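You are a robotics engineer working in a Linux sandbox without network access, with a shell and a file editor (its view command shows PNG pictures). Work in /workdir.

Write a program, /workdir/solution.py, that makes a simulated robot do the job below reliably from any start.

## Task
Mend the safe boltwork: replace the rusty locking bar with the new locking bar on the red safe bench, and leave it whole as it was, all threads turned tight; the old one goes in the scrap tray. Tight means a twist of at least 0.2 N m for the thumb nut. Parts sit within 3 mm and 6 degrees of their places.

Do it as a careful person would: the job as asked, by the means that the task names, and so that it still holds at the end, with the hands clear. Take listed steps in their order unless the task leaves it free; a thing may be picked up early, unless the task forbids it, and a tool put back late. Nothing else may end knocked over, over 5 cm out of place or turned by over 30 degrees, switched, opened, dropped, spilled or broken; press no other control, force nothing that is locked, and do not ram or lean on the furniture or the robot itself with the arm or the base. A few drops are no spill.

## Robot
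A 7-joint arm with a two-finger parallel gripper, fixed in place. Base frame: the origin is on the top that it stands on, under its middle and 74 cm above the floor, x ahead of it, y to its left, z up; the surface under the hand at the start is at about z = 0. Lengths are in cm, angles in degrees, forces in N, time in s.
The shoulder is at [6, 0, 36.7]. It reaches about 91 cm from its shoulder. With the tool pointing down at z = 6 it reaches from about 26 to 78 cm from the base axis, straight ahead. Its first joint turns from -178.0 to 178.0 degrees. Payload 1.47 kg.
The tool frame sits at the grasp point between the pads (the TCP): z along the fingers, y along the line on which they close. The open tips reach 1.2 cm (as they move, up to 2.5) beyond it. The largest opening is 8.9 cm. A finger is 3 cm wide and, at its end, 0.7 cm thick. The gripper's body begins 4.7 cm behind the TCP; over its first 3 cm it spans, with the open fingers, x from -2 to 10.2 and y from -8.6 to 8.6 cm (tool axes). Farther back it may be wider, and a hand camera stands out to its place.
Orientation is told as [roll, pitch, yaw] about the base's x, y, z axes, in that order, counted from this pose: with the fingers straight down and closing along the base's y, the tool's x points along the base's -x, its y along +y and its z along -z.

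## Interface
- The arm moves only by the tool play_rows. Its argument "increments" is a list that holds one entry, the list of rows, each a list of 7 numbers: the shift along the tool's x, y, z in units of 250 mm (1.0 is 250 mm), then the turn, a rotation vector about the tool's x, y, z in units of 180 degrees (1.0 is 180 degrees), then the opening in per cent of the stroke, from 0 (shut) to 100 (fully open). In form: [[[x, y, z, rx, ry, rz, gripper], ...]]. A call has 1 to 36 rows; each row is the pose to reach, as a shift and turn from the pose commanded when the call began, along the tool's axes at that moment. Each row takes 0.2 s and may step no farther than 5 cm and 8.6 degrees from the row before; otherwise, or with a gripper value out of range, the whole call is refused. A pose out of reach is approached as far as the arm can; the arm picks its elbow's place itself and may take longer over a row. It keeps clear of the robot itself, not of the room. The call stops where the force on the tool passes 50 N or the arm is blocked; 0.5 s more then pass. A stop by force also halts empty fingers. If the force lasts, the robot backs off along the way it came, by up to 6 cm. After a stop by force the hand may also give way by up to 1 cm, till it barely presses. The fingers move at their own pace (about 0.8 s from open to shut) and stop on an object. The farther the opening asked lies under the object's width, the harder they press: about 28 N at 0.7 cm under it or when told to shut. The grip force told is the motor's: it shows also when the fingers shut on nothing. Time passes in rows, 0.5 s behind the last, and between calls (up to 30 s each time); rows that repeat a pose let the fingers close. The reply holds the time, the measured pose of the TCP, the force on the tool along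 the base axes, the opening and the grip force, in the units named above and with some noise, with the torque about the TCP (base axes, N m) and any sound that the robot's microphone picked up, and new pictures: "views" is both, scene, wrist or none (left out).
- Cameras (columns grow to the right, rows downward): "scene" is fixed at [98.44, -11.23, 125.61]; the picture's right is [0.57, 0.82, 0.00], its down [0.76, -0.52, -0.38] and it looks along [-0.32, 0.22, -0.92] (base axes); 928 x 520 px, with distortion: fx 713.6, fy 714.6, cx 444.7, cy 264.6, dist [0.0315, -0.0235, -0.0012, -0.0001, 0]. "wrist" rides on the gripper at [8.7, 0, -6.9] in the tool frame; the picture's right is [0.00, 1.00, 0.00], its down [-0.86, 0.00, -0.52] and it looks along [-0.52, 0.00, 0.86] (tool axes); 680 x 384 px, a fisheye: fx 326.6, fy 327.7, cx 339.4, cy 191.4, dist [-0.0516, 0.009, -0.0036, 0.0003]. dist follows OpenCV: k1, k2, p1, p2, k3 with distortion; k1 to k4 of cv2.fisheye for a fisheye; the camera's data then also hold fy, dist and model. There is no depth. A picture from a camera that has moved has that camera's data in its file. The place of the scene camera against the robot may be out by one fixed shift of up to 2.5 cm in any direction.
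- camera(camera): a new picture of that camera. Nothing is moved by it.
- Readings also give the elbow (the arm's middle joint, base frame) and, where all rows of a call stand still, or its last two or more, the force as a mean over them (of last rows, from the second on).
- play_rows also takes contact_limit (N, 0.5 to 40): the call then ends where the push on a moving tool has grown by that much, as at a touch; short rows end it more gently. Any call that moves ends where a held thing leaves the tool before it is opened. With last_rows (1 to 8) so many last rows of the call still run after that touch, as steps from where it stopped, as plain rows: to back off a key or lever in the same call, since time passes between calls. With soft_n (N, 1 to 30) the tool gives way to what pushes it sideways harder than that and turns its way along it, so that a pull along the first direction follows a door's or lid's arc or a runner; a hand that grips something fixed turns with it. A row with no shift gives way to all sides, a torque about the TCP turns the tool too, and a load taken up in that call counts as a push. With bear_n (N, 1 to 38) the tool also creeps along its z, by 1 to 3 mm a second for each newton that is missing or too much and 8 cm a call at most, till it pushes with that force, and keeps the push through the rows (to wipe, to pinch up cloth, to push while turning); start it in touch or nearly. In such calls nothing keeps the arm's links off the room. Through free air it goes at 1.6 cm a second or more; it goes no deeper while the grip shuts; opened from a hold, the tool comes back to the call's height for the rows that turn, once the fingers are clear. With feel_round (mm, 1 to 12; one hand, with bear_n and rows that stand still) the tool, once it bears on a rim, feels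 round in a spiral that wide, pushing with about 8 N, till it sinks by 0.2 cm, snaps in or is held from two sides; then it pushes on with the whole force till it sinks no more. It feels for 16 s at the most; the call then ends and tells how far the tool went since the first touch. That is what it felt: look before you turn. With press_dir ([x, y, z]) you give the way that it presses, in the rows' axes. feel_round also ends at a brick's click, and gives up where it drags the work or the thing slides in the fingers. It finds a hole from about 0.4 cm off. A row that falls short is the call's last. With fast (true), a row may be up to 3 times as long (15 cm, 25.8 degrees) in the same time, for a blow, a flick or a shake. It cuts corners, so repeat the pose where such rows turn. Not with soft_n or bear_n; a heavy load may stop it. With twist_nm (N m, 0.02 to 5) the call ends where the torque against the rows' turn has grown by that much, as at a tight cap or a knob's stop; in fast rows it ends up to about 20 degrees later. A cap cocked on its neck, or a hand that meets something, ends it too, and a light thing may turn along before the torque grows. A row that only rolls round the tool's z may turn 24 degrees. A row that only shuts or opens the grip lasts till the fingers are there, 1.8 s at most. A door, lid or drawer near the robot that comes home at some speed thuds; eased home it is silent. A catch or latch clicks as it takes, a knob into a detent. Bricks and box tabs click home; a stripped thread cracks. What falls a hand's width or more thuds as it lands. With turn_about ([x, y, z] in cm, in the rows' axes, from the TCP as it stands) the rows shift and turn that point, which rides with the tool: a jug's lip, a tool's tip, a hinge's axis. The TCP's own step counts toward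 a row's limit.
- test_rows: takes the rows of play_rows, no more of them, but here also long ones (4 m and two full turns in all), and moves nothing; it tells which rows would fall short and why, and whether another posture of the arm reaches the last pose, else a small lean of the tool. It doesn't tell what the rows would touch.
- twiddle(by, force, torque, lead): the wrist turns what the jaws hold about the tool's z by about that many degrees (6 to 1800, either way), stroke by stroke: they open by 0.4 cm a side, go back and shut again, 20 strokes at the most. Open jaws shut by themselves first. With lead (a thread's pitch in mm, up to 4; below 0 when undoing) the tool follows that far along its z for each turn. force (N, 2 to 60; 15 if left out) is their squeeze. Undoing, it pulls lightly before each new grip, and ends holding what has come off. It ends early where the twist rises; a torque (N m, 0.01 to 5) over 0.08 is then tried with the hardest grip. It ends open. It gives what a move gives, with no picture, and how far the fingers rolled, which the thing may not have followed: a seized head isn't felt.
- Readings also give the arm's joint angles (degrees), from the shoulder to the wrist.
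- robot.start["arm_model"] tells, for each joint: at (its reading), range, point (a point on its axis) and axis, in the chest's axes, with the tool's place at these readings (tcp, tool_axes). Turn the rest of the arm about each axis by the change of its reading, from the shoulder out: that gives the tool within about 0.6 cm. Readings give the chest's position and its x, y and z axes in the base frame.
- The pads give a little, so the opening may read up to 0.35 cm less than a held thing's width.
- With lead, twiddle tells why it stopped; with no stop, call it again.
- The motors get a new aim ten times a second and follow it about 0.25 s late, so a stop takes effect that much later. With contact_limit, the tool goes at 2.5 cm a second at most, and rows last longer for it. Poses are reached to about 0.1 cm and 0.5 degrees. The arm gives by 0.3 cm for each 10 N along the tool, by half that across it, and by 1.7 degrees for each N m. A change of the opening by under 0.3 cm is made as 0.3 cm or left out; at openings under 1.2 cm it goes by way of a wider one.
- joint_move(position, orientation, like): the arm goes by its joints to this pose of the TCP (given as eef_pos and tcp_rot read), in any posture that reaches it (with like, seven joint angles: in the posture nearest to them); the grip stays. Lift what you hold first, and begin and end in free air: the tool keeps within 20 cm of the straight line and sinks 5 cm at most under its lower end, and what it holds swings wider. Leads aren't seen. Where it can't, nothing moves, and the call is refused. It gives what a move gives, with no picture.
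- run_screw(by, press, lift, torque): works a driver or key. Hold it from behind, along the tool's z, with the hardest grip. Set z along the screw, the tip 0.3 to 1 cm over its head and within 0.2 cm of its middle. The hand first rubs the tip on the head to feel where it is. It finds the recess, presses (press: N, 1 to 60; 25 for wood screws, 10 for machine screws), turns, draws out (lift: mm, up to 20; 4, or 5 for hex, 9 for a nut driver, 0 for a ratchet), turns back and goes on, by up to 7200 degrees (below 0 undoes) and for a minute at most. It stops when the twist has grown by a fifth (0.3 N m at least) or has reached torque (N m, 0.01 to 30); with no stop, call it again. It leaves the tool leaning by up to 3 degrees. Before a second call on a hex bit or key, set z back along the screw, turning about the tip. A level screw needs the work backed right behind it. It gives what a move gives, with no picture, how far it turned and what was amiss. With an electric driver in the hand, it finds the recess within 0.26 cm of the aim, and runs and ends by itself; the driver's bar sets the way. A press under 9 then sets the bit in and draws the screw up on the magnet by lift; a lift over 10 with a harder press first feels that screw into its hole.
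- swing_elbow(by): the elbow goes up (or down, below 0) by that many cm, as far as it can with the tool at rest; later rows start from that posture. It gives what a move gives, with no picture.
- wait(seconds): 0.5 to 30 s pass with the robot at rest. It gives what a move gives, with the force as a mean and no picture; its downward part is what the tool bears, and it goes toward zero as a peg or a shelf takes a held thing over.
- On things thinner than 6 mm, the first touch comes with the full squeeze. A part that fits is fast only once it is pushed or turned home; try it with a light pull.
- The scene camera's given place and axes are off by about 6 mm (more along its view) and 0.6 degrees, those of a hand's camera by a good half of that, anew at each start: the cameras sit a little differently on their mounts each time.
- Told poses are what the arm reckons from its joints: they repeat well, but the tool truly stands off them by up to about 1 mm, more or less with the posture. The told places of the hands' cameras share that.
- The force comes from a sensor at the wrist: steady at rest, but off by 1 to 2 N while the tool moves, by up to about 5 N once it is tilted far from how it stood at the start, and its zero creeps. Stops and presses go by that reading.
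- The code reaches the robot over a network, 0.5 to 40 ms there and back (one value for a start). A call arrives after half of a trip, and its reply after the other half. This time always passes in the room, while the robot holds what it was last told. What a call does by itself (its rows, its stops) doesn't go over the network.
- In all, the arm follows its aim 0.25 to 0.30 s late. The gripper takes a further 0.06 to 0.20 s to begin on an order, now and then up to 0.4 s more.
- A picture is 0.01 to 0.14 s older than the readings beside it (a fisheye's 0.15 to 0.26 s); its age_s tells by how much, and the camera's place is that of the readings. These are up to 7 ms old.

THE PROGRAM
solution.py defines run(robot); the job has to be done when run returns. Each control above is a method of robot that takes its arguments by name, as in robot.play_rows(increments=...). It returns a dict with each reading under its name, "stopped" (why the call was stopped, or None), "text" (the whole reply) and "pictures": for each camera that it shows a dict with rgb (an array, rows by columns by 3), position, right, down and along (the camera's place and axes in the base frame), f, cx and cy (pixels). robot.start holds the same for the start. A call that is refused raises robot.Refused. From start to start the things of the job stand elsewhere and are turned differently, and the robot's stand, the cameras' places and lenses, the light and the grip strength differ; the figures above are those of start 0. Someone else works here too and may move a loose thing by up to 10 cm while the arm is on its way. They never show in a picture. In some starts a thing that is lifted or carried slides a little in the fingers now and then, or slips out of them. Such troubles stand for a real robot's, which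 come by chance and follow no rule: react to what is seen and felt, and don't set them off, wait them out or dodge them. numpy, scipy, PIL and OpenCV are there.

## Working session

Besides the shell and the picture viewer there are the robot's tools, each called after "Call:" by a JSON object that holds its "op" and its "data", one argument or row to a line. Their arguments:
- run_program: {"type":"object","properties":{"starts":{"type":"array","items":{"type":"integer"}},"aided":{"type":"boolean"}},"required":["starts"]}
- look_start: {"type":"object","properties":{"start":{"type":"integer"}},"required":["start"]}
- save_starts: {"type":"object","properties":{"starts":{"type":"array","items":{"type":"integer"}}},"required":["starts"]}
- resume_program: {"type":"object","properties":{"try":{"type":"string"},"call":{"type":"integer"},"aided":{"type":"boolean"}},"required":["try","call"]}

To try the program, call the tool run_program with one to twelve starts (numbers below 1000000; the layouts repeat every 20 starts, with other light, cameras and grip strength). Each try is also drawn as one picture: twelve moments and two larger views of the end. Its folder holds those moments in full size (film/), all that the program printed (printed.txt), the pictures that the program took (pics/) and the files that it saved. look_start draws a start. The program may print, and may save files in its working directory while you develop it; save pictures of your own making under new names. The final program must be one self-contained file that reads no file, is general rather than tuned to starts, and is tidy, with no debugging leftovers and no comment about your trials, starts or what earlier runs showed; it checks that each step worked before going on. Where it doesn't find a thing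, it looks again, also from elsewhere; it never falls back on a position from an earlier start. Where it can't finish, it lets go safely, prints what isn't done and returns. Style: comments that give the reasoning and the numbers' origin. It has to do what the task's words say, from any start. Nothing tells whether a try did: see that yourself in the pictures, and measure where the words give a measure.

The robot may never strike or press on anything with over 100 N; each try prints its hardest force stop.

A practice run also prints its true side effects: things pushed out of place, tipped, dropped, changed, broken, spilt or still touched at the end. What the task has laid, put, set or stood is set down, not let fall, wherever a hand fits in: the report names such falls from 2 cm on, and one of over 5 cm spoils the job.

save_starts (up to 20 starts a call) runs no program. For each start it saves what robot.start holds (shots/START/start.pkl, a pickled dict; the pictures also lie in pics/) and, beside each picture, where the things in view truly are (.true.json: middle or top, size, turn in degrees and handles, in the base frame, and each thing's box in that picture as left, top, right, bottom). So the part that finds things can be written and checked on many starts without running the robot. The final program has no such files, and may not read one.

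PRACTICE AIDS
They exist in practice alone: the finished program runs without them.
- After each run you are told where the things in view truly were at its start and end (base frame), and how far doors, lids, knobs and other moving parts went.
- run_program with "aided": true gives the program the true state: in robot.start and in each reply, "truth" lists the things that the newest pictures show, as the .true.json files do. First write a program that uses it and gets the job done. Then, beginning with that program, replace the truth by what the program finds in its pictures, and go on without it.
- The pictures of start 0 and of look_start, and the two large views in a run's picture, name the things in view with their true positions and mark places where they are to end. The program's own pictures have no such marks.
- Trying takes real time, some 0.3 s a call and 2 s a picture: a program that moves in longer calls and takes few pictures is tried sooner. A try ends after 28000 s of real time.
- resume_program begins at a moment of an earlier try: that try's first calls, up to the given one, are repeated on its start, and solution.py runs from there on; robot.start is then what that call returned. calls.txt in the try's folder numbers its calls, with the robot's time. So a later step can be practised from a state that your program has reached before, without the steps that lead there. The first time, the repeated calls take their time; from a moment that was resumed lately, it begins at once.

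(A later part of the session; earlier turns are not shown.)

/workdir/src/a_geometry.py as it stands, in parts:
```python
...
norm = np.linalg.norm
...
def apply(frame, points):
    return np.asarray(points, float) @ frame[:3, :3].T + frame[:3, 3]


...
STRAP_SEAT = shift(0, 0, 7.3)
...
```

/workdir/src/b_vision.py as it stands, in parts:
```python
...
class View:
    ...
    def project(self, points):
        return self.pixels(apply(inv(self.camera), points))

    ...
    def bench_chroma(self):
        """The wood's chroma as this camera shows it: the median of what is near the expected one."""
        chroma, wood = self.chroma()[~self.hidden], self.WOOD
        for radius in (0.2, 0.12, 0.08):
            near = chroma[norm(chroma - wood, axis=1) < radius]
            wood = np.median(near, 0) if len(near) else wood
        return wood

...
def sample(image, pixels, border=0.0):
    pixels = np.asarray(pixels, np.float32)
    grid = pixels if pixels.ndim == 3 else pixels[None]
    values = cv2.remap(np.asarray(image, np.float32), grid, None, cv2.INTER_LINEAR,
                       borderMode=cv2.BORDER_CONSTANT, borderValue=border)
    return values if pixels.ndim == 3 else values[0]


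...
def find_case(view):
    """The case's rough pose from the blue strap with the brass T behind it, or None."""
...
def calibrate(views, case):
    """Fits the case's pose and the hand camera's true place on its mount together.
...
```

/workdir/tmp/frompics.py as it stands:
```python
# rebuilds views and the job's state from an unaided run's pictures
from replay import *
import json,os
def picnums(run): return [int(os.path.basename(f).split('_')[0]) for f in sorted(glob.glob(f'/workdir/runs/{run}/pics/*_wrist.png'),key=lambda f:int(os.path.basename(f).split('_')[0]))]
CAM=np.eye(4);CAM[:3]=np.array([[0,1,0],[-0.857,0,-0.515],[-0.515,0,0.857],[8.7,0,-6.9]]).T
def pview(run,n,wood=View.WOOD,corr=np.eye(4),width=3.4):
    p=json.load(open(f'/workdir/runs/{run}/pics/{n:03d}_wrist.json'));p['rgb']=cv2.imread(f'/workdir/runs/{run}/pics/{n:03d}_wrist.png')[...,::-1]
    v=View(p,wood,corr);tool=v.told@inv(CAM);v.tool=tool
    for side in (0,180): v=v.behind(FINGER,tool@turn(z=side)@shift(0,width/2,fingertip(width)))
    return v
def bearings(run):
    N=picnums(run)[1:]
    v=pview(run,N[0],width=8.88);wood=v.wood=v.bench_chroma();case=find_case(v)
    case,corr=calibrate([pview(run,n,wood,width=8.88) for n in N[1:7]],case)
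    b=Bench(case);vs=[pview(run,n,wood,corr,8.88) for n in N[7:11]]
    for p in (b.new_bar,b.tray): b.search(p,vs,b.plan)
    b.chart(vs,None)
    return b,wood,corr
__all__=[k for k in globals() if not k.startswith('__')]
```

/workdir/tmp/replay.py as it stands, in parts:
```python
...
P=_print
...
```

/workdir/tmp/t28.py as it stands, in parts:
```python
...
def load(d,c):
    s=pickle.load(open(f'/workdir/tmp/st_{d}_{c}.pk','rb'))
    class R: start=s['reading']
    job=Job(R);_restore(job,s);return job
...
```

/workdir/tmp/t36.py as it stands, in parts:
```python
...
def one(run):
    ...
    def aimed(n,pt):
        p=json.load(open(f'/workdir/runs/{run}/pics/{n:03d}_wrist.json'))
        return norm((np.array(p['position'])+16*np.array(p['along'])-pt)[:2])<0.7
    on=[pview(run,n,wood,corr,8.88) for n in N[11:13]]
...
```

Call:
{"op": "run_program", "data": {
  "starts": [160,161,162,163,164,165,166,167,168,169]
}}

```text
start 160: the program ran to its end; ended at 1365 s after 392 calls; force stops 0; side effects: none; picture: runs/041_start160/film.png
truly, at the start (base frame, cm): locking bar middle [62.4, 12.9, 6.9], turned 45.0 degrees; locking bar middle [65.5, 4.4, 1.7], turned 65.0 degrees; locking bar middle [55.3, 20.0, 6.9], turned 45.0 degrees; bolt carrier middle [53.9, 11.5, 7.6], turned 45.0 degrees; guide strap middle [61.1, 18.7, 7.6], turned 45.0 degrees; thumb nut middle [62.9, 16.9, 8.8], turned 45.0 degrees; thumb nut middle [59.3, 20.5, 8.8], turned 45.0 degrees; rusty locking bar middle [58.8, 16.4, 6.9], turned 45.0 degrees; scrap tray top [65.9, 28.6, 0.4], turned -106.0 degrees; leaflet middle [32.9, 32.2, 13.3], turned 38.0 degrees
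truly, at the end (base frame, cm): locking bar middle [62.4, 12.9, 6.9], turned 45.0 degrees; locking bar middle [58.8, 16.5, 6.9], turned 45.0 degrees; locking bar middle [55.3, 20.0, 6.9], turned 45.0 degrees; bolt carrier middle [53.9, 11.5, 7.6], turned 45.0 degrees; guide strap middle [61.1, 18.7, 7.6], turned 45.0 degrees; thumb nut middle [62.9, 16.9, 8.8], turned 29.0 degrees; thumb nut middle [59.3, 20.5, 8.8], turned 22.0 degrees; rusty locking bar middle [65.9, 28.5, 2.1], turned 59.0 degrees; scrap tray top [65.9, 28.6, 0.4], turned -106.0 degrees; scrap tray middle [65.9, 28.6, 1.2], turned -106.0 degrees; leaflet middle [32.9, 32.2, 13.3], turned 38.0 degrees; motor block middle [84.8, 7.1, 1.1], turned 31.0 degrees
A thumb nut is tight with 0.36 N m.
A thumb nut is tight with 0.39 N m.
The boltwork is mended.

start 161: the program ran to its end; ended at 1344 s after 400 calls; force stops 0; side effects: none; picture: runs/041_start161/film.png
truly, at the start (base frame, cm): locking bar middle [35.0, 53.2, 6.9], turned 90.0 degrees; locking bar middle [41.3, 67.4, 1.7], turned 48.0 degrees; locking bar middle [25.0, 53.2, 6.9], turned 90.0 degrees; bolt carrier middle [30.0, 46.3, 7.6], turned 90.0 degrees; guide strap middle [30.0, 56.4, 7.6], turned 90.0 degrees; thumb nut middle [32.5, 56.4, 8.8], turned 90.0 degrees; thumb nut middle [27.5, 56.4, 8.8], turned 90.0 degrees; rusty locking bar middle [30.0, 53.2, 6.9], turned 90.0 degrees; scrap tray top [22.6, 67.1, 0.4], turned 38.0 degrees; leaflet middle [-0.1, 45.8, 13.3], turned 93.0 degrees
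truly, at the end (base frame, cm): locking bar middle [35.0, 53.2, 6.9], turned 90.0 degrees; locking bar middle [30.0, 53.2, 6.9], turned 90.0 degrees; locking bar middle [25.0, 53.2, 6.9], turned 90.0 degrees; bolt carrier middle [30.0, 46.3, 7.6], turned 89.0 degrees; guide strap middle [30.1, 56.4, 7.6], turned 90.0 degrees; thumb nut middle [32.5, 56.4, 8.8], turned 73.0 degrees; thumb nut middle [27.5, 56.4, 8.8], turned -115.0 degrees; rusty locking bar middle [22.6, 67.1, 2.1], turned 53.0 degrees; scrap tray top [22.6, 67.1, 0.4], turned 38.0 degrees; scrap tray middle [22.6, 67.1, 1.2], turned 38.0 degrees; leaflet middle [-0.1, 45.8, 13.3], turned 93.0 degrees; motor block middle [55.0, 65.0, 1.1], turned 76.0 degrees
A thumb nut is tight with 0.39 N m.
A thumb nut is tight with 0.42 N m.
The boltwork is mended.

start 162: the program ran to its end; ended at 1692 s after 409 calls; force stops 0; side effects: none; picture: runs/041_start162/film.png
truly, at the start (base frame, cm): locking bar middle [53.2, -35.0, 6.9], turned 0.0 degrees; locking bar middle [52.4, -44.9, 1.7], turned 168.0 degrees; locking bar middle [53.2, -25.0, 6.9], turned 0.0 degrees; bolt carrier middle [46.2, -30.0, 7.6], turned 0.0 degrees; guide strap middle [56.4, -30.0, 7.6], turned 0.0 degrees; thumb nut middle [56.4, -32.5, 8.8], turned 0.0 degrees; thumb nut middle [56.4, -27.5, 8.8], turned 0.0 degrees; rusty locking bar middle [53.2, -30.0, 6.9], turned 0.0 degrees; scrap tray top [67.8, -21.7, 0.4], turned 122.0 degrees; leaflet middle [64.9, 2.5, 13.3], turned 8.0 degrees; scrap tray middle [67.8, -21.7, 1.2], turned 122.0 degrees
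truly, at the end (base frame, cm): locking bar middle [53.2, -35.0, 6.9], turned 0.0 degrees; locking bar middle [53.2, -30.0, 6.9], turned 0.0 degrees; locking bar middle [53.2, -25.0, 6.9], turned 0.0 degrees; bolt carrier middle [46.2, -30.0, 7.6], turned 0.0 degrees; guide strap middle [56.4, -29.9, 7.6], turned 0.0 degrees; thumb nut middle [56.4, -32.5, 8.8], turned -2.0 degrees; thumb nut middle [56.4, -27.5, 8.8], turned 170.0 degrees; rusty locking bar middle [67.8, -21.8, 2.1], turned -44.0 degrees; scrap tray top [67.8, -21.7, 0.4], turned 122.0 degrees; scrap tray middle [67.8, -21.7, 1.2], turned 122.0 degrees; leaflet middle [64.9, 2.5, 13.3], turned 8.0 degrees; motor block middle [65.0, -55.0, 1.1], turned -14.0 degrees
A thumb nut is tight with 0.34 N m.
A thumb nut is tight with 0.36 N m.
The boltwork is mended.

start 163: the program ran to its end; ended at 1479 s after 447 calls; force stops 0; side effects: none; picture: runs/041_start163/film.png
truly, at the start (base frame, cm): locking bar middle [30.0, 48.2, 6.9], turned 90.0 degrees; locking bar middle [40.5, 55.3, 1.7], turned 31.0 degrees; locking bar middle [20.0, 48.2, 6.9], turned 90.0 degrees; bolt carrier middle [25.0, 41.3, 7.6], turned 90.0 degrees; guide strap middle [25.0, 51.4, 7.6], turned 90.0 degrees; thumb nut middle [27.5, 51.4, 8.8], turned 90.0 degrees; thumb nut middle [22.5, 51.4, 8.8], turned 90.0 degrees; rusty locking bar middle [25.0, 48.2, 6.9], turned 90.0 degrees; scrap tray top [16.3, 60.7, 0.4], turned -91.0 degrees; scrap tray middle [16.3, 60.7, 1.2], turned -91.0 degrees; leaflet middle [-7.3, 53.7, 13.3], turned 87.0 degrees
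truly, at the end (base frame, cm): locking bar middle [30.0, 48.2, 6.9], turned 90.0 degrees; locking bar middle [25.0, 48.2, 6.9], turned 90.0 degrees; locking bar middle [20.0, 48.2, 6.9], turned 90.0 degrees; bolt carrier middle [25.0, 41.2, 7.6], turned 90.0 degrees; guide strap middle [25.0, 51.4, 7.6], turned 90.0 degrees; thumb nut middle [27.5, 51.4, 8.8], turned -107.0 degrees; thumb nut middle [22.5, 51.4, 8.8], turned -132.0 degrees; rusty locking bar middle [16.4, 60.7, 2.1], turned 74.0 degrees; scrap tray top [16.3, 60.7, 0.4], turned -91.0 degrees; scrap tray middle [16.3, 60.7, 1.2], turned -91.0 degrees; leaflet middle [-7.3, 53.7, 13.3], turned 87.0 degrees; motor block middle [50.0, 60.0, 1.1], turned 76.0 degrees
Trying again: the rusty locking bar has left the fingers.
Trying again: the new locking bar has left the fingers.
A thumb nut is tight with 0.34 N m.
A thumb nut is tight with 0.44 N m.
The boltwork is mended.

start 164: the program ran to its end; ended at 1393 s after 397 calls; force stops 0; side effects: none; picture: runs/041_start164/film.png
truly, at the start (base frame, cm): locking bar middle [55.3, 20.0, 6.9], turned 45.0 degrees; locking bar middle [71.2, 22.1, 1.7], turned 100.0 degrees; locking bar middle [48.2, 27.0, 6.9], turned 45.0 degrees; bolt carrier middle [46.8, 18.6, 7.6], turned 45.0 degrees; guide strap middle [54.0, 25.8, 7.6], turned 45.0 degrees; thumb nut middle [55.8, 24.0, 8.8], turned 45.0 degrees; thumb nut middle [52.2, 27.5, 8.8], turned 45.0 degrees; rusty locking bar middle [51.8, 23.5, 6.9], turned 45.0 degrees; scrap tray top [54.6, 37.8, 0.4], turned -121.0 degrees
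truly, at the end (base frame, cm): locking bar middle [55.3, 20.0, 6.9], turned 45.0 degrees; locking bar middle [51.8, 23.5, 6.9], turned 45.0 degrees; locking bar middle [48.2, 27.0, 6.9], turned 45.0 degrees; bolt carrier middle [46.8, 18.6, 7.6], turned 45.0 degrees; guide strap middle [54.1, 25.8, 7.6], turned 45.0 degrees; thumb nut middle [55.8, 24.0, 8.8], turned -22.0 degrees; thumb nut middle [52.2, 27.5, 8.8], turned -130.0 degrees; rusty locking bar middle [54.6, 37.9, 2.1], turned 44.0 degrees; scrap tray top [54.6, 37.8, 0.4], turned -121.0 degrees; scrap tray middle [54.6, 37.8, 1.2], turned -121.0 degrees; leaflet middle [24.5, 47.8, 13.3], turned 42.0 degrees; motor block middle [77.8, 14.2, 1.1], turned 31.0 degrees
Trying again: turning the thumb nut ended early: it turns too hard, or the strokes slip, at about 0.53 N m.
A thumb nut is tight with 0.49 N m.
A thumb nut is tight with 0.37 N m.
The boltwork is mended.

start 165: the program ran to its end; ended at 1418 s after 430 calls; force stops 0; side effects: none; picture: runs/041_start165/film.png
truly, at the start (base frame, cm): locking bar middle [48.2, -19.9, 6.9], turned -45.0 degrees; locking bar middle [53.2, -35.8, 2.0], turned 51.0 degrees; locking bar middle [55.3, -12.9, 6.9], turned -45.0 degrees; bolt carrier middle [46.8, -11.5, 7.6], turned -45.0 degrees; guide strap middle [54.0, -18.7, 7.6], turned -45.0 degrees; thumb nut middle [52.3, -20.4, 8.8], turned -45.0 degrees; thumb nut middle [55.8, -16.9, 8.8], turned -45.0 degrees; rusty locking bar middle [51.8, -16.4, 6.9], turned -45.0 degrees; scrap tray top [68.3, -19.2, 0.4], turned -151.0 degrees; scrap tray middle [68.3, -19.2, 1.2], turned -151.0 degrees; motor block middle [42.4, -42.4, 1.1], turned -59.0 degrees
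truly, at the end (base frame, cm): locking bar middle [48.2, -19.9, 6.9], turned -45.0 degrees; locking bar middle [51.7, -16.4, 6.9], turned -44.0 degrees; locking bar middle [55.3, -12.8, 6.9], turned -45.0 degrees; bolt carrier middle [46.8, -11.5, 7.6], turned -45.0 degrees; guide strap middle [54.1, -18.6, 7.6], turned 135.0 degrees; thumb nut middle [52.3, -20.4, 8.8], turned 133.0 degrees; thumb nut middle [55.8, -16.9, 8.8], turned -88.0 degrees; rusty locking bar middle [68.3, -19.2, 2.1], turned 15.0 degrees; scrap tray top [68.3, -19.2, 0.4], turned -151.0 degrees; scrap tray middle [68.3, -19.2, 1.2], turned -151.0 degrees; leaflet middle [79.2, 8.5, 13.3], turned -48.0 degrees
Trying again: turning the thumb nut ended early: it turns too hard, or the strokes slip, at about 0.46 N m.
Trying again: the guide strap has left the fingers.
Trying again: the new locking bar can't be put in its place from this grip.
A thumb nut is tight with 0.40 N m.
A thumb nut is tight with 0.36 N m.
The boltwork is mended.

start 166: the program ran to its end; ended at 1482 s after 488 calls; force stops 0; side effects: none; picture: runs/041_start166/film.png
truly, at the start (base frame, cm): locking bar middle [30.0, 48.2, 6.9], turned 90.0 degrees; locking bar middle [36.3, 41.1, 1.7], turned -80.0 degrees; locking bar middle [20.0, 48.2, 6.9], turned 90.0 degrees; bolt carrier middle [25.0, 41.3, 7.6], turned 90.0 degrees; guide strap middle [25.0, 51.4, 7.6], turned 90.0 degrees; thumb nut middle [27.5, 51.4, 8.8], turned 90.0 degrees; thumb nut middle [22.5, 51.4, 8.8], turned 90.0 degrees; rusty locking bar middle [25.0, 48.2, 6.9], turned 90.0 degrees; scrap tray top [18.2, 66.4, 0.4], turned 156.0 degrees; leaflet middle [-8.1, 50.8, 13.3], turned 91.0 degrees
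truly, at the end (base frame, cm): locking bar middle [30.0, 48.3, 6.9], turned 90.0 degrees; locking bar middle [25.0, 48.2, 6.9], turned 91.0 degrees; locking bar middle [20.0, 48.2, 6.9], turned 90.0 degrees; bolt carrier middle [25.1, 41.3, 7.6], turned 90.0 degrees; guide strap middle [25.0, 51.4, 7.6], turned 90.0 degrees; thumb nut middle [27.5, 51.4, 8.8], turned -107.0 degrees; thumb nut middle [22.5, 51.4, 8.8], turned -118.0 degrees; rusty locking bar middle [18.3, 66.3, 2.1], turned 142.0 degrees; scrap tray top [18.2, 66.4, 0.4], turned 156.0 degrees; scrap tray middle [18.2, 66.4, 1.2], turned 156.0 degrees; leaflet middle [-8.1, 50.8, 13.3], turned 91.0 degrees; motor block middle [50.0, 60.0, 1.1], turned 76.0 degrees
Trying again: the new locking bar is no longer where it was.
Trying again: the new locking bar can't be put in its place from this grip.
Trying again: the bolt carrier has left the fingers.
A thumb nut is tight with 0.50 N m.
A thumb nut is tight with 0.45 N m.
The boltwork is mended.

start 167: the program ran to its end; ended at 1395 s after 408 calls; force stops 0; side effects: none; picture: runs/041_start167/film.png
truly, at the start (base frame, cm): locking bar middle [48.2, -30.0, 6.9], turned 0.0 degrees; locking bar middle [71.5, -35.5, 1.7], turned -13.0 degrees; locking bar middle [48.2, -20.0, 6.9], turned 0.0 degrees; bolt carrier middle [41.2, -25.0, 7.6], turned 0.0 degrees; guide strap middle [51.4, -25.0, 7.6], turned 0.0 degrees; thumb nut middle [51.4, -27.5, 8.8], turned 0.0 degrees; thumb nut middle [51.4, -22.5, 8.8], turned 0.0 degrees; rusty locking bar middle [48.2, -25.0, 6.9], turned 0.0 degrees; scrap tray top [64.9, -19.4, 0.4], turned 20.0 degrees
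truly, at the end (base frame, cm): locking bar middle [48.2, -30.0, 6.9], turned 0.0 degrees; locking bar middle [48.2, -25.0, 6.9], turned 0.0 degrees; locking bar middle [48.2, -20.0, 6.9], turned 0.0 degrees; bolt carrier middle [41.3, -25.0, 7.6], turned 0.0 degrees; guide strap middle [51.5, -25.0, 7.6], turned 0.0 degrees; thumb nut middle [51.4, -27.5, 8.8], turned 165.0 degrees; thumb nut middle [51.4, -22.5, 8.8], turned 154.0 degrees; rusty locking bar middle [64.8, -19.4, 2.1], turned 5.0 degrees; scrap tray top [64.9, -19.4, 0.4], turned 20.0 degrees; scrap tray middle [64.9, -19.4, 1.2], turned 20.0 degrees; leaflet middle [60.5, 0.6, 13.3], turned -1.0 degrees; motor block middle [60.0, -50.0, 1.1], turned -14.0 degrees
Trying again: the new locking bar is no longer where it was.
A thumb nut is tight with 0.39 N m.
A thumb nut is tight with 0.40 N m.
The boltwork is mended.

start 168: the program ran to its end; ended at 1294 s after 371 calls; force stops 0; side effects: none; picture: runs/041_start168/film.png
truly, at the start (base frame, cm): locking bar middle [34.1, 41.2, 6.9], turned 45.0 degrees; locking bar middle [46.7, 42.7, 1.7], turned 71.0 degrees; locking bar middle [27.0, 48.2, 6.9], turned 45.0 degrees; bolt carrier middle [25.6, 39.8, 7.6], turned 45.0 degrees; guide strap middle [32.8, 47.0, 7.6], turned 45.0 degrees; thumb nut middle [34.6, 45.2, 8.8], turned 45.0 degrees; thumb nut middle [31.0, 48.7, 8.8], turned 45.0 degrees; rusty locking bar middle [30.5, 44.7, 6.9], turned 45.0 degrees; scrap tray top [38.2, 60.2, 0.4], turned -101.0 degrees; leaflet middle [12.9, 76.2, 13.3], turned 47.0 degrees
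truly, at the end (base frame, cm): locking bar middle [34.1, 41.1, 6.9], turned 45.0 degrees; locking bar middle [30.5, 44.7, 6.9], turned 45.0 degrees; locking bar middle [27.0, 48.2, 6.9], turned 45.0 degrees; bolt carrier middle [25.6, 39.9, 7.6], turned 45.0 degrees; guide strap middle [32.8, 47.1, 7.6], turned 45.0 degrees; thumb nut middle [34.6, 45.2, 8.8], turned 38.0 degrees; thumb nut middle [31.0, 48.7, 8.8], turned -144.0 degrees; rusty locking bar middle [38.1, 60.3, 2.1], turned 63.0 degrees; scrap tray top [38.2, 60.2, 0.4], turned -101.0 degrees; scrap tray middle [38.2, 60.2, 1.2], turned -101.0 degrees; leaflet middle [12.9, 76.2, 13.3], turned 47.0 degrees; motor block middle [56.6, 35.4, 1.1], turned 31.0 degrees
A thumb nut is tight with 0.38 N m.
A thumb nut is tight with 0.39 N m.
The boltwork is mended.

start 169: the program ran to its end; ended at 1341 s after 376 calls; force stops 0; side effects: none; picture: runs/041_start169/film.png
truly, at the start (base frame, cm): locking bar middle [53.2, 15.0, 6.9], turned 0.0 degrees; locking bar middle [51.8, 33.9, 1.7], turned 151.0 degrees; locking bar middle [53.2, 25.0, 6.9], turned 0.0 degrees; bolt carrier middle [46.3, 20.0, 7.6], turned 0.0 degrees; guide strap middle [56.4, 20.0, 7.6], turned 0.0 degrees; thumb nut middle [56.4, 17.5, 8.8], turned 0.0 degrees; thumb nut middle [56.4, 22.5, 8.8], turned 0.0 degrees; rusty locking bar middle [53.2, 20.0, 6.9], turned 0.0 degrees; scrap tray top [72.7, 23.4, 0.4], turned -160.0 degrees; motor block middle [65.0, -5.0, 1.1], turned -14.0 degrees
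truly, at the end (base frame, cm): locking bar middle [53.2, 15.0, 6.9], turned 0.0 degrees; locking bar middle [53.3, 20.0, 6.9], turned 0.0 degrees; locking bar middle [53.2, 25.0, 6.9], turned 0.0 degrees; bolt carrier middle [46.3, 20.1, 7.6], turned 0.0 degrees; guide strap middle [56.5, 20.1, 7.6], turned 0.0 degrees; thumb nut middle [56.4, 17.5, 8.8], turned 179.0 degrees; thumb nut middle [56.4, 22.5, 8.8], turned -52.0 degrees; rusty locking bar middle [72.6, 23.5, 2.1], turned 20.0 degrees; scrap tray top [72.7, 23.4, 0.4], turned -160.0 degrees; scrap tray middle [72.7, 23.4, 1.2], turned -160.0 degrees; motor block middle [65.0, -5.0, 1.1], turned -14.0 degrees; leaflet middle [46.7, 52.4, 13.3], turned 3.0 degrees
A thumb nut is tight with 0.45 N m.
A thumb nut is tight with 0.44 N m.
The boltwork is mended.
```

```bash
cd /workdir; grep -h "guide strap" runs/040_start150/log.txt | cut -c1-150 | head -12; cd tmp; cat > t38.py <<'E'
from frompics import *
rows=[]
for run in ('041_start165','040_start150'):
    N=picnums(run)[1:]
    v=pview(run,N[0],width=8.88);wood=v.wood=v.bench_chroma();case=find_case(v)
    case,corr=calibrate([pview(run,n,wood,width=8.88) for n in N[1:7]],case)
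    def aimed(n,pt):
        p=json.load(open(f'/workdir/runs/{run}/pics/{n:03d}_wrist.json'))
        return norm((np.array(p['position'])+16*np.array(p['along'])-pt)[:2])<0.7
    S=[n for n in N[13:] if aimed(n,(case@STRAP_SEAT)[:3,3])];P(run,S)
    ys,xs=np.meshgrid(np.arange(-8.5,8.5,.026),np.arange(-2,2,.026))
    pts=apply(case,np.dstack([xs,ys,xs*0+8]))
    for pair,t in ((S[:2],'before'),(S[-2:],'after')):
        rows.append(np.hstack([cv2.putText(np.uint8(np.clip(1.4*sample(v.rgb,v.project(pts)),0,255)),run[-3:]+' '+t,(3,16),0,.55,(255,255,0),2) for v in [pview(run,n,wood,corr) for n in pair]]))
cv2.imwrite('m.png',np.vstack(rows)[...,::-1])
E
python t38.py
```

```text
[104 537]  see guide strap True 1.28(1.26)/0 [-0.   0.   7.2  0.4  0. ] err [-0.17  0.1  -0.04] yaw 0 truetilt 0 0.1
[104 537]  grip guide strap 2.2 [ 0.  -0.   2.6] lean 0 [0.42 3.6 ] 0.0
[109 545]  check guide strap 1.35 0.05
[113 555] INJECT guide strap [ -4.  -10.6  12.2] 0.0
[113 555] ## Trying again: the guide strap has left the fingers.
[119 564]  see guide strap False 0.37(0.35)/0 0.1
[126 578]  seek guide strap True 1.49(1.47)/0 [ -1.9 -14.1   3.4  13.3  28.3] err [-0.05  0.16  0.02] yaw -180 truetilt 152 0.7
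[130 586]  see guide strap True 1.40(1.38)/0 [ -1.8 -14.2   3.5  12.   29. ] err [0.01 0.19 0.11] yaw 179 truetilt 152 0.2
[290 894]  see guide strap True 1.41(1.39)/0 [ -1.9 -14.1   3.4  12.6  28.5] err [-0.08  0.19 -0.02] yaw 180 truetilt 152 0.1
[290 894]  grip guide strap 2.2 [ 0.  -0.   2.6] lean 29 [0.13 3.6 ] 0.0
[295 904]  check guide strap 1.36 0.13
[302 915]  held guide strap  [-0.03 -0.01 -0.03] turn -0.48 err [-0.09  0.16 -0.11] yaw 180 truetilt 179
041_start165 [125, 127, 132, 340, 347, 349]
040_start150 [122, 124, 129, 332, 340, 342]
```

View /workdir/tmp/m.png

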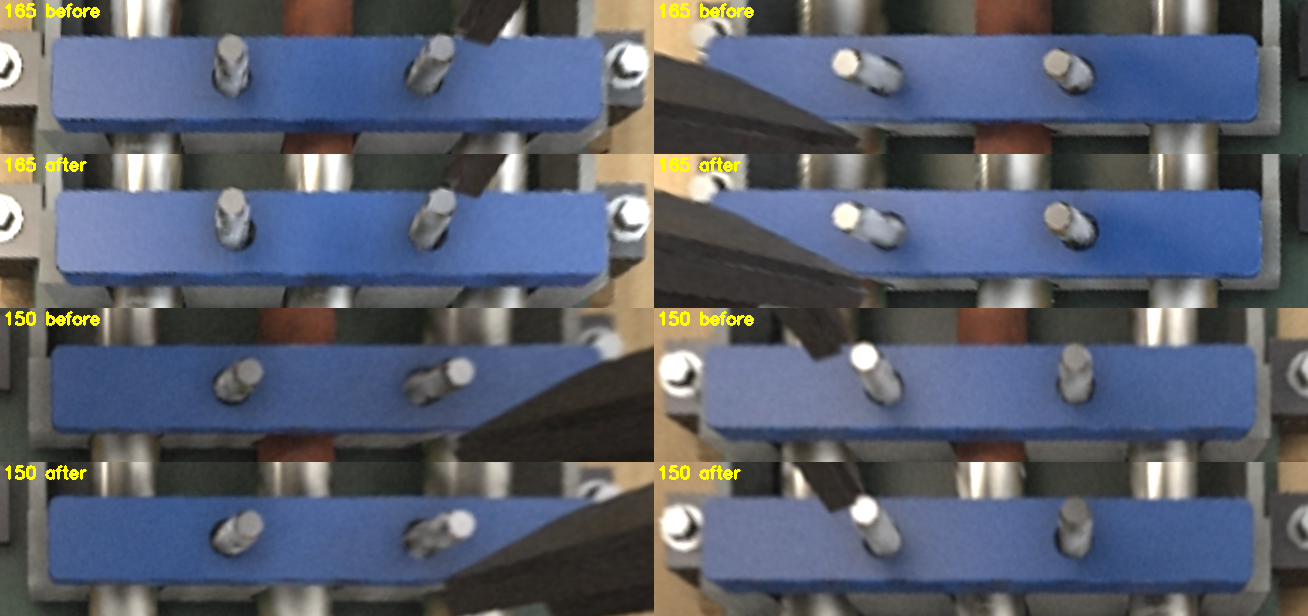

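Call:
{"op": "run_program", "data": {
  "starts": [170,171,172,173,174,175,176,177,178,179]
}}

```text
start 170: the program ran to its end; ended at 1384 s after 405 calls; force stops 0; side effects: none; picture: runs/042_start170/film.png
truly, at the start (base frame, cm): locking bar middle [58.8, 16.4, 6.9], turned 45.0 degrees; locking bar middle [74.2, 29.2, 2.2], turned 180.0 degrees; locking bar middle [51.8, 23.5, 6.9], turned 45.0 degrees; bolt carrier middle [50.4, 15.0, 7.6], turned 45.0 degrees; guide strap middle [57.5, 22.2, 7.6], turned 45.0 degrees; thumb nut middle [59.3, 20.5, 8.8], turned 45.0 degrees; thumb nut middle [55.8, 24.0, 8.8], turned 45.0 degrees; rusty locking bar middle [55.3, 20.0, 6.9], turned 45.0 degrees; scrap tray top [59.8, 37.0, 0.4], turned 108.0 degrees; motor block middle [81.3, 10.6, 1.1], turned 31.0 degrees
truly, at the end (base frame, cm): locking bar middle [58.8, 16.4, 6.9], turned 45.0 degrees; locking bar middle [55.3, 19.9, 6.9], turned 46.0 degrees; locking bar middle [51.7, 23.5, 6.9], turned 45.0 degrees; bolt carrier middle [50.4, 15.0, 7.6], turned 45.0 degrees; guide strap middle [57.6, 22.2, 7.6], turned 45.0 degrees; thumb nut middle [59.3, 20.5, 8.8], turned -148.0 degrees; thumb nut middle [55.8, 24.0, 8.8], turned -174.0 degrees; rusty locking bar middle [59.9, 37.0, 2.1], turned 94.0 degrees; scrap tray top [59.8, 37.0, 0.4], turned 108.0 degrees; scrap tray middle [59.8, 37.0, 1.2], turned 108.0 degrees; leaflet middle [34.3, 48.0, 13.3], turned 41.0 degrees; motor block middle [81.3, 10.6, 1.1], turned 31.0 degrees
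Trying again: the bolt carrier is no longer where it was.
A thumb nut is tight with 0.37 N m.
A thumb nut is tight with 0.36 N m.
The boltwork is mended.

start 171: the program ran to its end; ended at 1568 s after 473 calls; force stops 0; side effects: none; picture: runs/042_start171/film.png
truly, at the start (base frame, cm): locking bar middle [62.4, 12.9, 6.9], turned 45.0 degrees; locking bar middle [78.4, 14.6, 1.7], turned -157.0 degrees; locking bar middle [55.3, 20.0, 6.9], turned 45.0 degrees; bolt carrier middle [53.9, 11.5, 7.6], turned 45.0 degrees; guide strap middle [61.1, 18.7, 7.6], turned 45.0 degrees; thumb nut middle [62.9, 16.9, 8.8], turned 45.0 degrees; thumb nut middle [59.3, 20.5, 8.8], turned 45.0 degrees; rusty locking bar middle [58.8, 16.4, 6.9], turned 45.0 degrees; scrap tray top [62.2, 31.7, 0.4], turned -177.0 degrees; leaflet middle [31.6, 38.0, 13.3], turned 52.0 degrees
truly, at the end (base frame, cm): locking bar middle [62.4, 12.9, 6.9], turned 45.0 degrees; locking bar middle [58.9, 16.4, 6.9], turned 45.0 degrees; locking bar middle [55.3, 20.0, 6.9], turned 45.0 degrees; bolt carrier middle [54.0, 11.5, 7.6], turned 45.0 degrees; guide strap middle [61.1, 18.7, 7.6], turned 45.0 degrees; thumb nut middle [62.9, 16.9, 8.8], turned -106.0 degrees; thumb nut middle [59.3, 20.5, 8.8], turned 50.0 degrees; rusty locking bar middle [62.2, 31.7, 2.1], turned 18.0 degrees; scrap tray top [62.2, 31.7, 0.4], turned -177.0 degrees; scrap tray middle [62.2, 31.7, 1.2], turned -177.0 degrees; leaflet middle [31.6, 38.0, 13.3], turned 52.0 degrees; motor block middle [84.8, 7.1, 1.1], turned 31.0 degrees
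Trying again: the bolt carrier is no longer where it was.
Trying again: the thumb nut has left the fingers.
A thumb nut is tight with 0.37 N m.
A thumb nut is tight with 0.35 N m.
The boltwork is mended.

start 172: the program ran to its end; ended at 1620 s after 478 calls; force stops 0; side effects: none; picture: runs/042_start172/film.png
truly, at the start (base frame, cm): locking bar middle [25.0, 53.2, 6.9], turned 90.0 degrees; locking bar middle [34.3, 76.7, 1.7], turned 76.0 degrees; locking bar middle [15.0, 53.2, 6.9], turned 90.0 degrees; bolt carrier middle [20.0, 46.3, 7.6], turned 90.0 degrees; guide strap middle [20.0, 56.4, 7.6], turned 90.0 degrees; thumb nut middle [22.5, 56.4, 8.8], turned 90.0 degrees; thumb nut middle [17.5, 56.4, 8.8], turned 90.0 degrees; rusty locking bar middle [20.0, 53.2, 6.9], turned 90.0 degrees; scrap tray top [9.4, 69.2, 0.4], turned -21.0 degrees; leaflet middle [-13.7, 65.5, 13.3], turned 94.0 degrees; scrap tray middle [9.4, 69.2, 1.2], turned -21.0 degrees
truly, at the end (base frame, cm): locking bar middle [25.0, 53.2, 6.9], turned 90.0 degrees; locking bar middle [19.9, 53.2, 6.9], turned 90.0 degrees; locking bar middle [15.0, 53.2, 6.9], turned 90.0 degrees; bolt carrier middle [20.0, 46.3, 7.6], turned 90.0 degrees; guide strap middle [20.0, 56.4, 7.6], turned 90.0 degrees; thumb nut middle [22.5, 56.4, 8.8], turned 120.0 degrees; thumb nut middle [17.5, 56.4, 8.8], turned 141.0 degrees; rusty locking bar middle [9.4, 69.3, 2.1], turned 144.0 degrees; scrap tray top [9.4, 69.2, 0.4], turned -21.0 degrees; scrap tray middle [9.4, 69.2, 1.2], turned -21.0 degrees; leaflet middle [-13.7, 65.5, 13.3], turned 94.0 degrees
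Trying again: the thumb nut has left the fingers.
Trying again: the thumb nut has left the fingers.
Trying again: the rusty locking bar has left the fingers.
Trying again: the bolt carrier is no longer where it was.
A thumb nut is tight with 0.34 N m.
A thumb nut is tight with 0.45 N m.
The boltwork is mended.

start 173: the program ran to its end; ended at 1320 s after 407 calls; force stops 0; side effects: none; picture: runs/042_start173/film.png
truly, at the start (base frame, cm): locking bar middle [58.8, 16.4, 6.9], turned 45.0 degrees; locking bar middle [65.4, 9.2, 1.7], turned -3.0 degrees; locking bar middle [51.8, 23.5, 6.9], turned 45.0 degrees; bolt carrier middle [50.4, 15.0, 7.6], turned 45.0 degrees; guide strap middle [57.5, 22.2, 7.6], turned 45.0 degrees; thumb nut middle [59.3, 20.5, 8.8], turned 45.0 degrees; thumb nut middle [55.8, 24.0, 8.8], turned 45.0 degrees; rusty locking bar middle [55.3, 20.0, 6.9], turned 45.0 degrees; scrap tray top [62.0, 35.0, 0.4], turned -19.0 degrees; leaflet middle [37.6, 48.4, 13.3], turned 38.0 degrees; scrap tray middle [62.0, 35.0, 1.2], turned -19.0 degrees
truly, at the end (base frame, cm): locking bar middle [58.8, 16.4, 6.9], turned 45.0 degrees; locking bar middle [55.3, 20.0, 6.9], turned 45.0 degrees; locking bar middle [51.8, 23.5, 6.9], turned 45.0 degrees; bolt carrier middle [50.4, 15.0, 7.6], turned 45.0 degrees; guide strap middle [57.6, 22.3, 7.6], turned 45.0 degrees; thumb nut middle [59.3, 20.5, 8.8], turned -168.0 degrees; thumb nut middle [55.8, 24.0, 8.8], turned -161.0 degrees; rusty locking bar middle [62.0, 34.9, 2.1], turned -4.0 degrees; scrap tray top [62.0, 35.0, 0.4], turned -19.0 degrees; scrap tray middle [62.0, 35.0, 1.2], turned -19.0 degrees; leaflet middle [37.6, 48.4, 13.3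], turned 38.0 degrees; motor block middle [81.3, 10.6, 1.1], turned 31.0 degrees
A thumb nut is tight with 0.41 N m.
A thumb nut is tight with 0.36 N m.
The boltwork is mended.

start 174: the program ran to its end; ended at 1396 s after 419 calls; force stops 0; side effects: none; picture: runs/042_start174/film.png
truly, at the start (base frame, cm): locking bar middle [34.1, 41.2, 6.9], turned 45.0 degrees; locking bar middle [44.9, 37.0, 1.7], turned -161.0 degrees; locking bar middle [27.0, 48.2, 6.9], turned 45.0 degrees; bolt carrier middle [25.6, 39.8, 7.6], turned 45.0 degrees; guide strap middle [32.8, 47.0, 7.6], turned 45.0 degrees; thumb nut middle [34.6, 45.2, 8.8], turned 45.0 degrees; thumb nut middle [31.0, 48.7, 8.8], turned 45.0 degrees; rusty locking bar middle [30.5, 44.7, 6.9], turned 45.0 degrees; scrap tray top [38.3, 59.7, 0.4], turned 6.0 degrees; motor block middle [56.6, 35.4, 1.1], turned 31.0 degrees
truly, at the end (base frame, cm): locking bar middle [34.1, 41.1, 6.9], turned 45.0 degrees; locking bar middle [30.5, 44.7, 6.9], turned 45.0 degrees; locking bar middle [27.0, 48.2, 6.9], turned 45.0 degrees; bolt carrier middle [25.6, 39.8, 7.6], turned 45.0 degrees; guide strap middle [32.9, 47.0, 7.6], turned 45.0 degrees; thumb nut middle [34.6, 45.2, 8.8], turned -164.0 degrees; thumb nut middle [31.0, 48.7, 8.8], turned 38.0 degrees; rusty locking bar middle [38.3, 59.9, 2.1], turned 21.0 degrees; scrap tray top [38.3, 59.7, 0.4], turned 6.0 degrees; scrap tray middle [38.3, 59.7, 1.2], turned 6.0 degrees; leaflet middle [2.1, 65.4, 13.3], turned 50.0 degrees; motor block middle [56.6, 35.4, 1.1], turned 31.0 degrees
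Trying again: the rusty locking bar has left the fingers.
A thumb nut is tight with 0.35 N m.
A thumb nut is tight with 0.39 N m.
The boltwork is mended.

start 175: the program ran to its end; ended at 1413 s after 439 calls; force stops 0; side effects: none; picture: runs/042_start175/film.png
truly, at the start (base frame, cm): locking bar middle [30.0, 53.2, 6.9], turned 90.0 degrees; locking bar middle [32.9, 64.9, 1.7], turned 24.0 degrees; locking bar middle [20.0, 53.2, 6.9], turned 90.0 degrees; bolt carrier middle [25.0, 46.3, 7.6], turned 90.0 degrees; guide strap middle [25.0, 56.4, 7.6], turned 90.0 degrees; thumb nut middle [27.5, 56.4, 8.8], turned 90.0 degrees; thumb nut middle [22.5, 56.4, 8.8], turned 90.0 degrees; rusty locking bar middle [25.0, 53.2, 6.9], turned 90.0 degrees; scrap tray top [17.2, 69.0, 0.4], turned 119.0 degrees; leaflet middle [-2.8, 47.0, 13.3], turned 89.0 degrees; scrap tray middle [17.2, 69.0, 1.2], turned 119.0 degrees
truly, at the end (base frame, cm): locking bar middle [30.0, 53.2, 6.9], turned 90.0 degrees; locking bar middle [25.0, 53.2, 6.9], turned 91.0 degrees; locking bar middle [20.0, 53.2, 6.9], turned 90.0 degrees; bolt carrier middle [25.0, 46.3, 7.6], turned 90.0 degrees; guide strap middle [25.1, 56.4, 7.6], turned 90.0 degrees; thumb nut middle [27.5, 56.4, 8.8], turned -106.0 degrees; thumb nut middle [22.5, 56.4, 8.8], turned -116.0 degrees; rusty locking bar middle [17.2, 69.0, 2.1], turned 105.0 degrees; scrap tray top [17.2, 69.0, 0.4], turned 119.0 degrees; scrap tray middle [17.2, 69.0, 1.2], turned 119.0 degrees; leaflet middle [-2.8, 47.0, 13.3], turned 89.0 degrees; motor block middle [50.0, 65.0, 1.1], turned 76.0 degrees
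Trying again: the new locking bar is no longer where it was.
A thumb nut is tight with 0.37 N m.
A thumb nut is tight with 0.42 N m.
The boltwork is mended.

start 176: the program ran to its end; ended at 1339 s after 391 calls; force stops 0; side effects: none; picture: runs/042_start176/film.png
truly, at the start (base frame, cm): locking bar middle [62.4, 12.9, 6.9], turned 45.0 degrees; locking bar middle [80.0, 21.3, 1.9], turned -94.0 degrees; locking bar middle [55.3, 20.0, 6.9], turned 45.0 degrees; bolt carrier middle [53.9, 11.5, 7.6], turned 45.0 degrees; guide strap middle [61.1, 18.7, 7.6], turned 45.0 degrees; thumb nut middle [62.9, 16.9, 8.8], turned 45.0 degrees; thumb nut middle [59.3, 20.5, 8.8], turned 45.0 degrees; rusty locking bar middle [58.8, 16.4, 6.9], turned 45.0 degrees; scrap tray top [63.7, 29.7, 0.4], turned 73.0 degrees
truly, at the end (base frame, cm): locking bar middle [62.4, 12.9, 6.9], turned 45.0 degrees; locking bar middle [58.9, 16.4, 6.9], turned 45.0 degrees; locking bar middle [55.3, 20.0, 6.9], turned 45.0 degrees; bolt carrier middle [54.0, 11.5, 7.6], turned 45.0 degrees; guide strap middle [61.1, 18.7, 7.6], turned 45.0 degrees; thumb nut middle [62.9, 16.9, 8.8], turned 29.0 degrees; thumb nut middle [59.3, 20.5, 8.8], turned -160.0 degrees; rusty locking bar middle [63.7, 29.7, 2.1], turned 58.0 degrees; scrap tray top [63.7, 29.7, 0.4], turned 73.0 degrees; scrap tray middle [63.7, 29.7, 1.2], turned 73.0 degrees; leaflet middle [35.2, 39.2, 13.3], turned 51.0 degrees; motor block middle [84.8, 7.1, 1.1], turned 31.0 degrees
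A thumb nut is tight with 0.42 N m.
A thumb nut is tight with 0.41 N m.
The boltwork is mended.

start 177: the program ran to its end; ended at 1390 s after 408 calls; force stops 0; side effects: none; picture: runs/042_start177/film.png
truly, at the start (base frame, cm): locking bar middle [27.0, -41.1, 6.9], turned -45.0 degrees; locking bar middle [40.8, -52.0, 1.5], turned -82.0 degrees; locking bar middle [34.1, -34.1, 6.9], turned -45.0 degrees; bolt carrier middle [25.6, -32.7, 7.6], turned -45.0 degrees; guide strap middle [32.8, -39.9, 7.6], turned -45.0 degrees; thumb nut middle [31.1, -41.6, 8.8], turned -45.0 degrees; thumb nut middle [34.6, -38.1, 8.8], turned -45.0 degrees; rusty locking bar middle [30.6, -37.6, 6.9], turned -45.0 degrees; scrap tray top [47.9, -42.2, 0.4], turned 107.0 degrees
truly, at the end (base frame, cm): locking bar middle [27.0, -41.1, 6.9], turned -45.0 degrees; locking bar middle [30.6, -37.6, 6.9], turned -45.0 degrees; locking bar middle [34.1, -34.1, 6.9], turned -45.0 degrees; bolt carrier middle [25.7, -32.7, 7.6], turned -45.0 degrees; guide strap middle [32.8, -39.9, 7.6], turned -45.0 degrees; thumb nut middle [31.1, -41.6, 8.8], turned 148.0 degrees; thumb nut middle [34.6, -38.1, 8.8], turned -94.0 degrees; rusty locking bar middle [48.0, -42.2, 2.1], turned -57.0 degrees; scrap tray top [47.9, -42.2, 0.4], turned 107.0 degrees; scrap tray middle [47.9, -42.2, 1.2], turned 107.0 degrees; leaflet middle [50.1, -12.7, 13.3], turned -46.0 degrees; motor block middle [21.2, -63.6, 1.1], turned -59.0 degrees
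A thumb nut is tight with 0.43 N m.
A thumb nut is tight with 0.40 N m.
The boltwork is mended.

start 178: the program ran to its end; ended at 1560 s after 421 calls; force stops 0; side effects: none; picture: runs/042_start178/film.png
truly, at the start (base frame, cm): locking bar middle [12.9, -62.4, 6.9], turned -45.0 degrees; locking bar middle [5.0, -67.2, 1.7], turned 59.0 degrees; locking bar middle [20.0, -55.3, 6.9], turned -45.0 degrees; bolt carrier middle [11.5, -53.9, 7.6], turned -45.0 degrees; guide strap middle [18.7, -61.1, 7.6], turned -45.0 degrees; thumb nut middle [16.9, -62.9, 8.8], turned -45.0 degrees; thumb nut middle [20.4, -59.3, 8.8], turned -45.0 degrees; rusty locking bar middle [16.4, -58.8, 6.9], turned -45.0 degrees; scrap tray top [16.7, -78.8, 0.4], turned 141.0 degrees; leaflet middle [42.3, -41.8, 13.3], turned -58.0 degrees
truly, at the end (base frame, cm): locking bar middle [12.9, -62.4, 6.9], turned -45.0 degrees; locking bar middle [16.4, -58.9, 6.9], turned -45.0 degrees; locking bar middle [19.9, -55.3, 6.9], turned -45.0 degrees; bolt carrier middle [11.5, -54.0, 7.6], turned -45.0 degrees; guide strap middle [18.7, -61.1, 7.6], turned -45.0 degrees; thumb nut middle [16.9, -62.9, 8.8], turned -14.0 degrees; thumb nut middle [20.4, -59.3, 8.8], turned -73.0 degrees; rusty locking bar middle [16.8, -78.7, 2.1], turned -54.0 degrees; scrap tray top [16.7, -78.8, 0.4], turned 141.0 degrees; scrap tray middle [16.7, -78.8, 1.2], turned 141.0 degrees; motor block middle [7.1, -84.9, 1.1], turned -59.0 degrees
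Trying again: the guide strap is no longer where it was.
A thumb nut is tight with 0.41 N m.
A thumb nut is tight with 0.35 N m.
The boltwork is mended.

start 179: the program ran to its end; ended at 1378 s after 380 calls; force stops 0; side effects: none; picture: runs/042_start179/film.png
truly, at the start (base frame, cm): locking bar middle [53.2, -40.0, 6.9], turned 0.0 degrees; locking bar middle [59.0, -50.8, 1.7], turned -134.0 degrees; locking bar middle [53.2, -30.0, 6.9], turned 0.0 degrees; bolt carrier middle [46.3, -35.0, 7.6], turned 0.0 degrees; guide strap middle [56.4, -35.0, 7.6], turned 0.0 degrees; thumb nut middle [56.4, -37.5, 8.8], turned 0.0 degrees; thumb nut middle [56.4, -32.5, 8.8], turned 0.0 degrees; rusty locking bar middle [53.2, -35.0, 6.9], turned 0.0 degrees; scrap tray top [71.7, -30.7, 0.4], turned 157.0 degrees; leaflet middle [62.8, -9.7, 13.3], turned -2.0 degrees
truly, at the end (base frame, cm): locking bar middle [53.2, -40.0, 6.9], turned 0.0 degrees; locking bar middle [53.2, -35.0, 6.9], turned 0.0 degrees; locking bar middle [53.2, -30.0, 6.9], turned 0.0 degrees; bolt carrier middle [46.3, -35.1, 7.6], turned 0.0 degrees; guide strap middle [56.4, -35.1, 7.6], turned 0.0 degrees; thumb nut middle [56.4, -37.5, 8.8], turned -14.0 degrees; thumb nut middle [56.4, -32.5, 8.8], turned 156.0 degrees; rusty locking bar middle [71.7, -30.8, 2.1], turned -23.0 degrees; scrap tray top [71.7, -30.7, 0.4], turned 157.0 degrees; scrap tray middle [71.7, -30.7, 1.2], turned 157.0 degrees; leaflet middle [62.8, -9.7, 13.3], turned -2.0 degrees; motor block middle [65.0, -60.0, 1.1], turned -14.0 degrees
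A thumb nut is tight with 0.37 N m.
A thumb nut is tight with 0.42 N m.
The boltwork is mended.
```

```bash
cd /workdir; cmp solution.py runs/042_start179/solution.py && cmp solution.py runs/041_start160/solution.py && echo "same as tested"; cat runs/04[12]_*/printed.txt | grep Trying | sed 's/.*again: //' | sort | uniq -c; grep -l "left the fingers" runs/04[12]_*/printed.txt | wc -l; cat runs/04[12]_*/printed.txt | grep -o "tight with [0-9.]*" | sort | sed -n '1p;$p'; grep -n -i -E "start [0-9]|trial run|debug|todo|pickle|truth" solution.py
```

```text
same as tested
      1 the bolt carrier has left the fingers.
      3 the bolt carrier is no longer where it was.
      1 the guide strap has left the fingers.
      1 the guide strap is no longer where it was.
      2 the new locking bar can't be put in its place from this grip.
      1 the new locking bar has left the fingers.
      3 the new locking bar is no longer where it was.
      3 the rusty locking bar has left the fingers.
      3 the thumb nut has left the fingers.
      1 turning the thumb nut ended early: it turns too hard, or the strokes slip, at about 0.46 N m.
      1 turning the thumb nut ended early: it turns too hard, or the strokes slip, at about 0.53 N m.
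6
tight with 0.34
tight with 0.50
```

View /workdir/runs/042_start172/film.png

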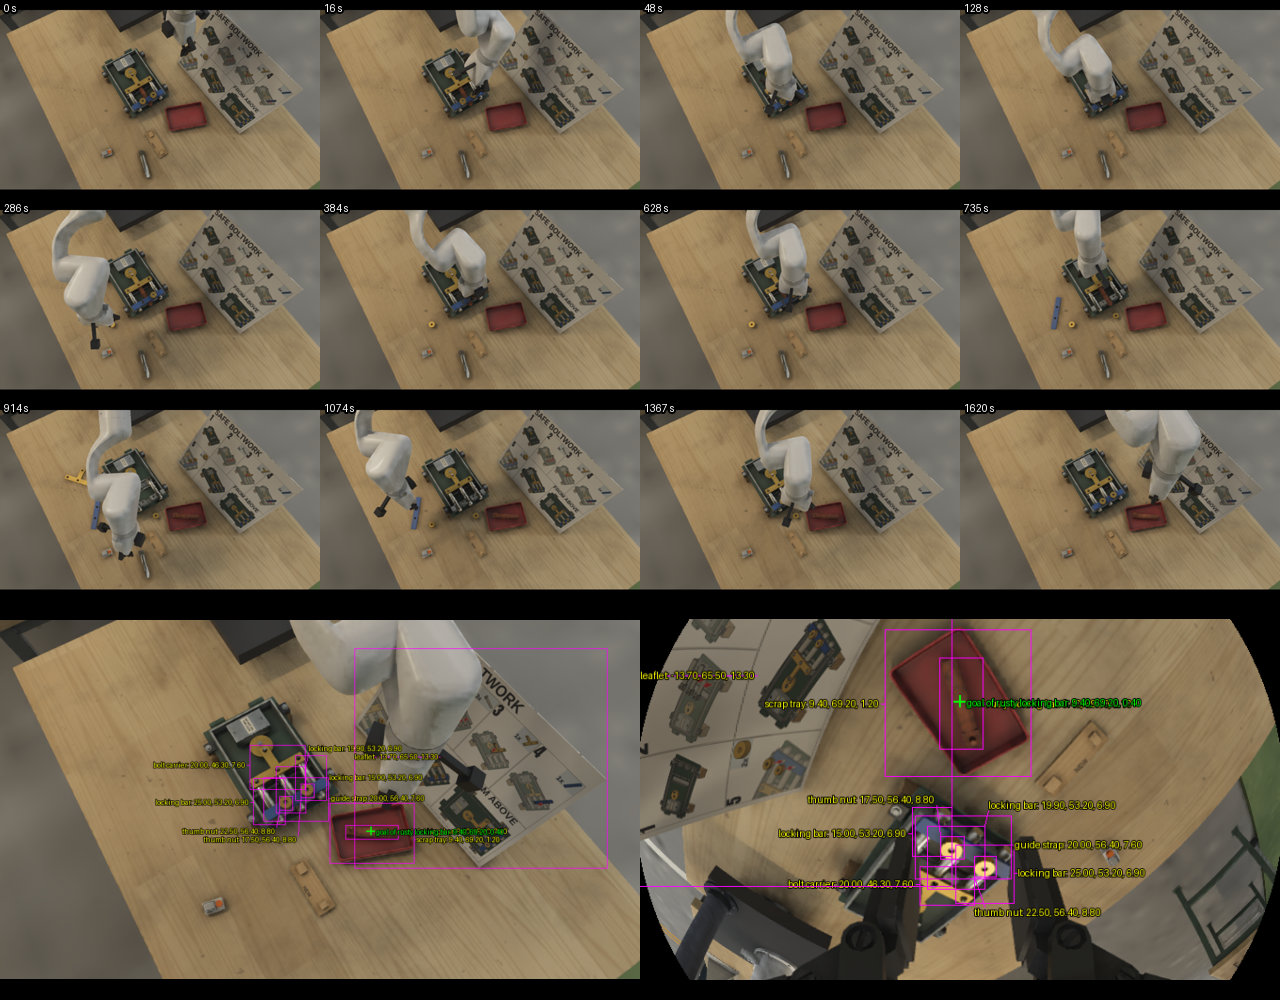

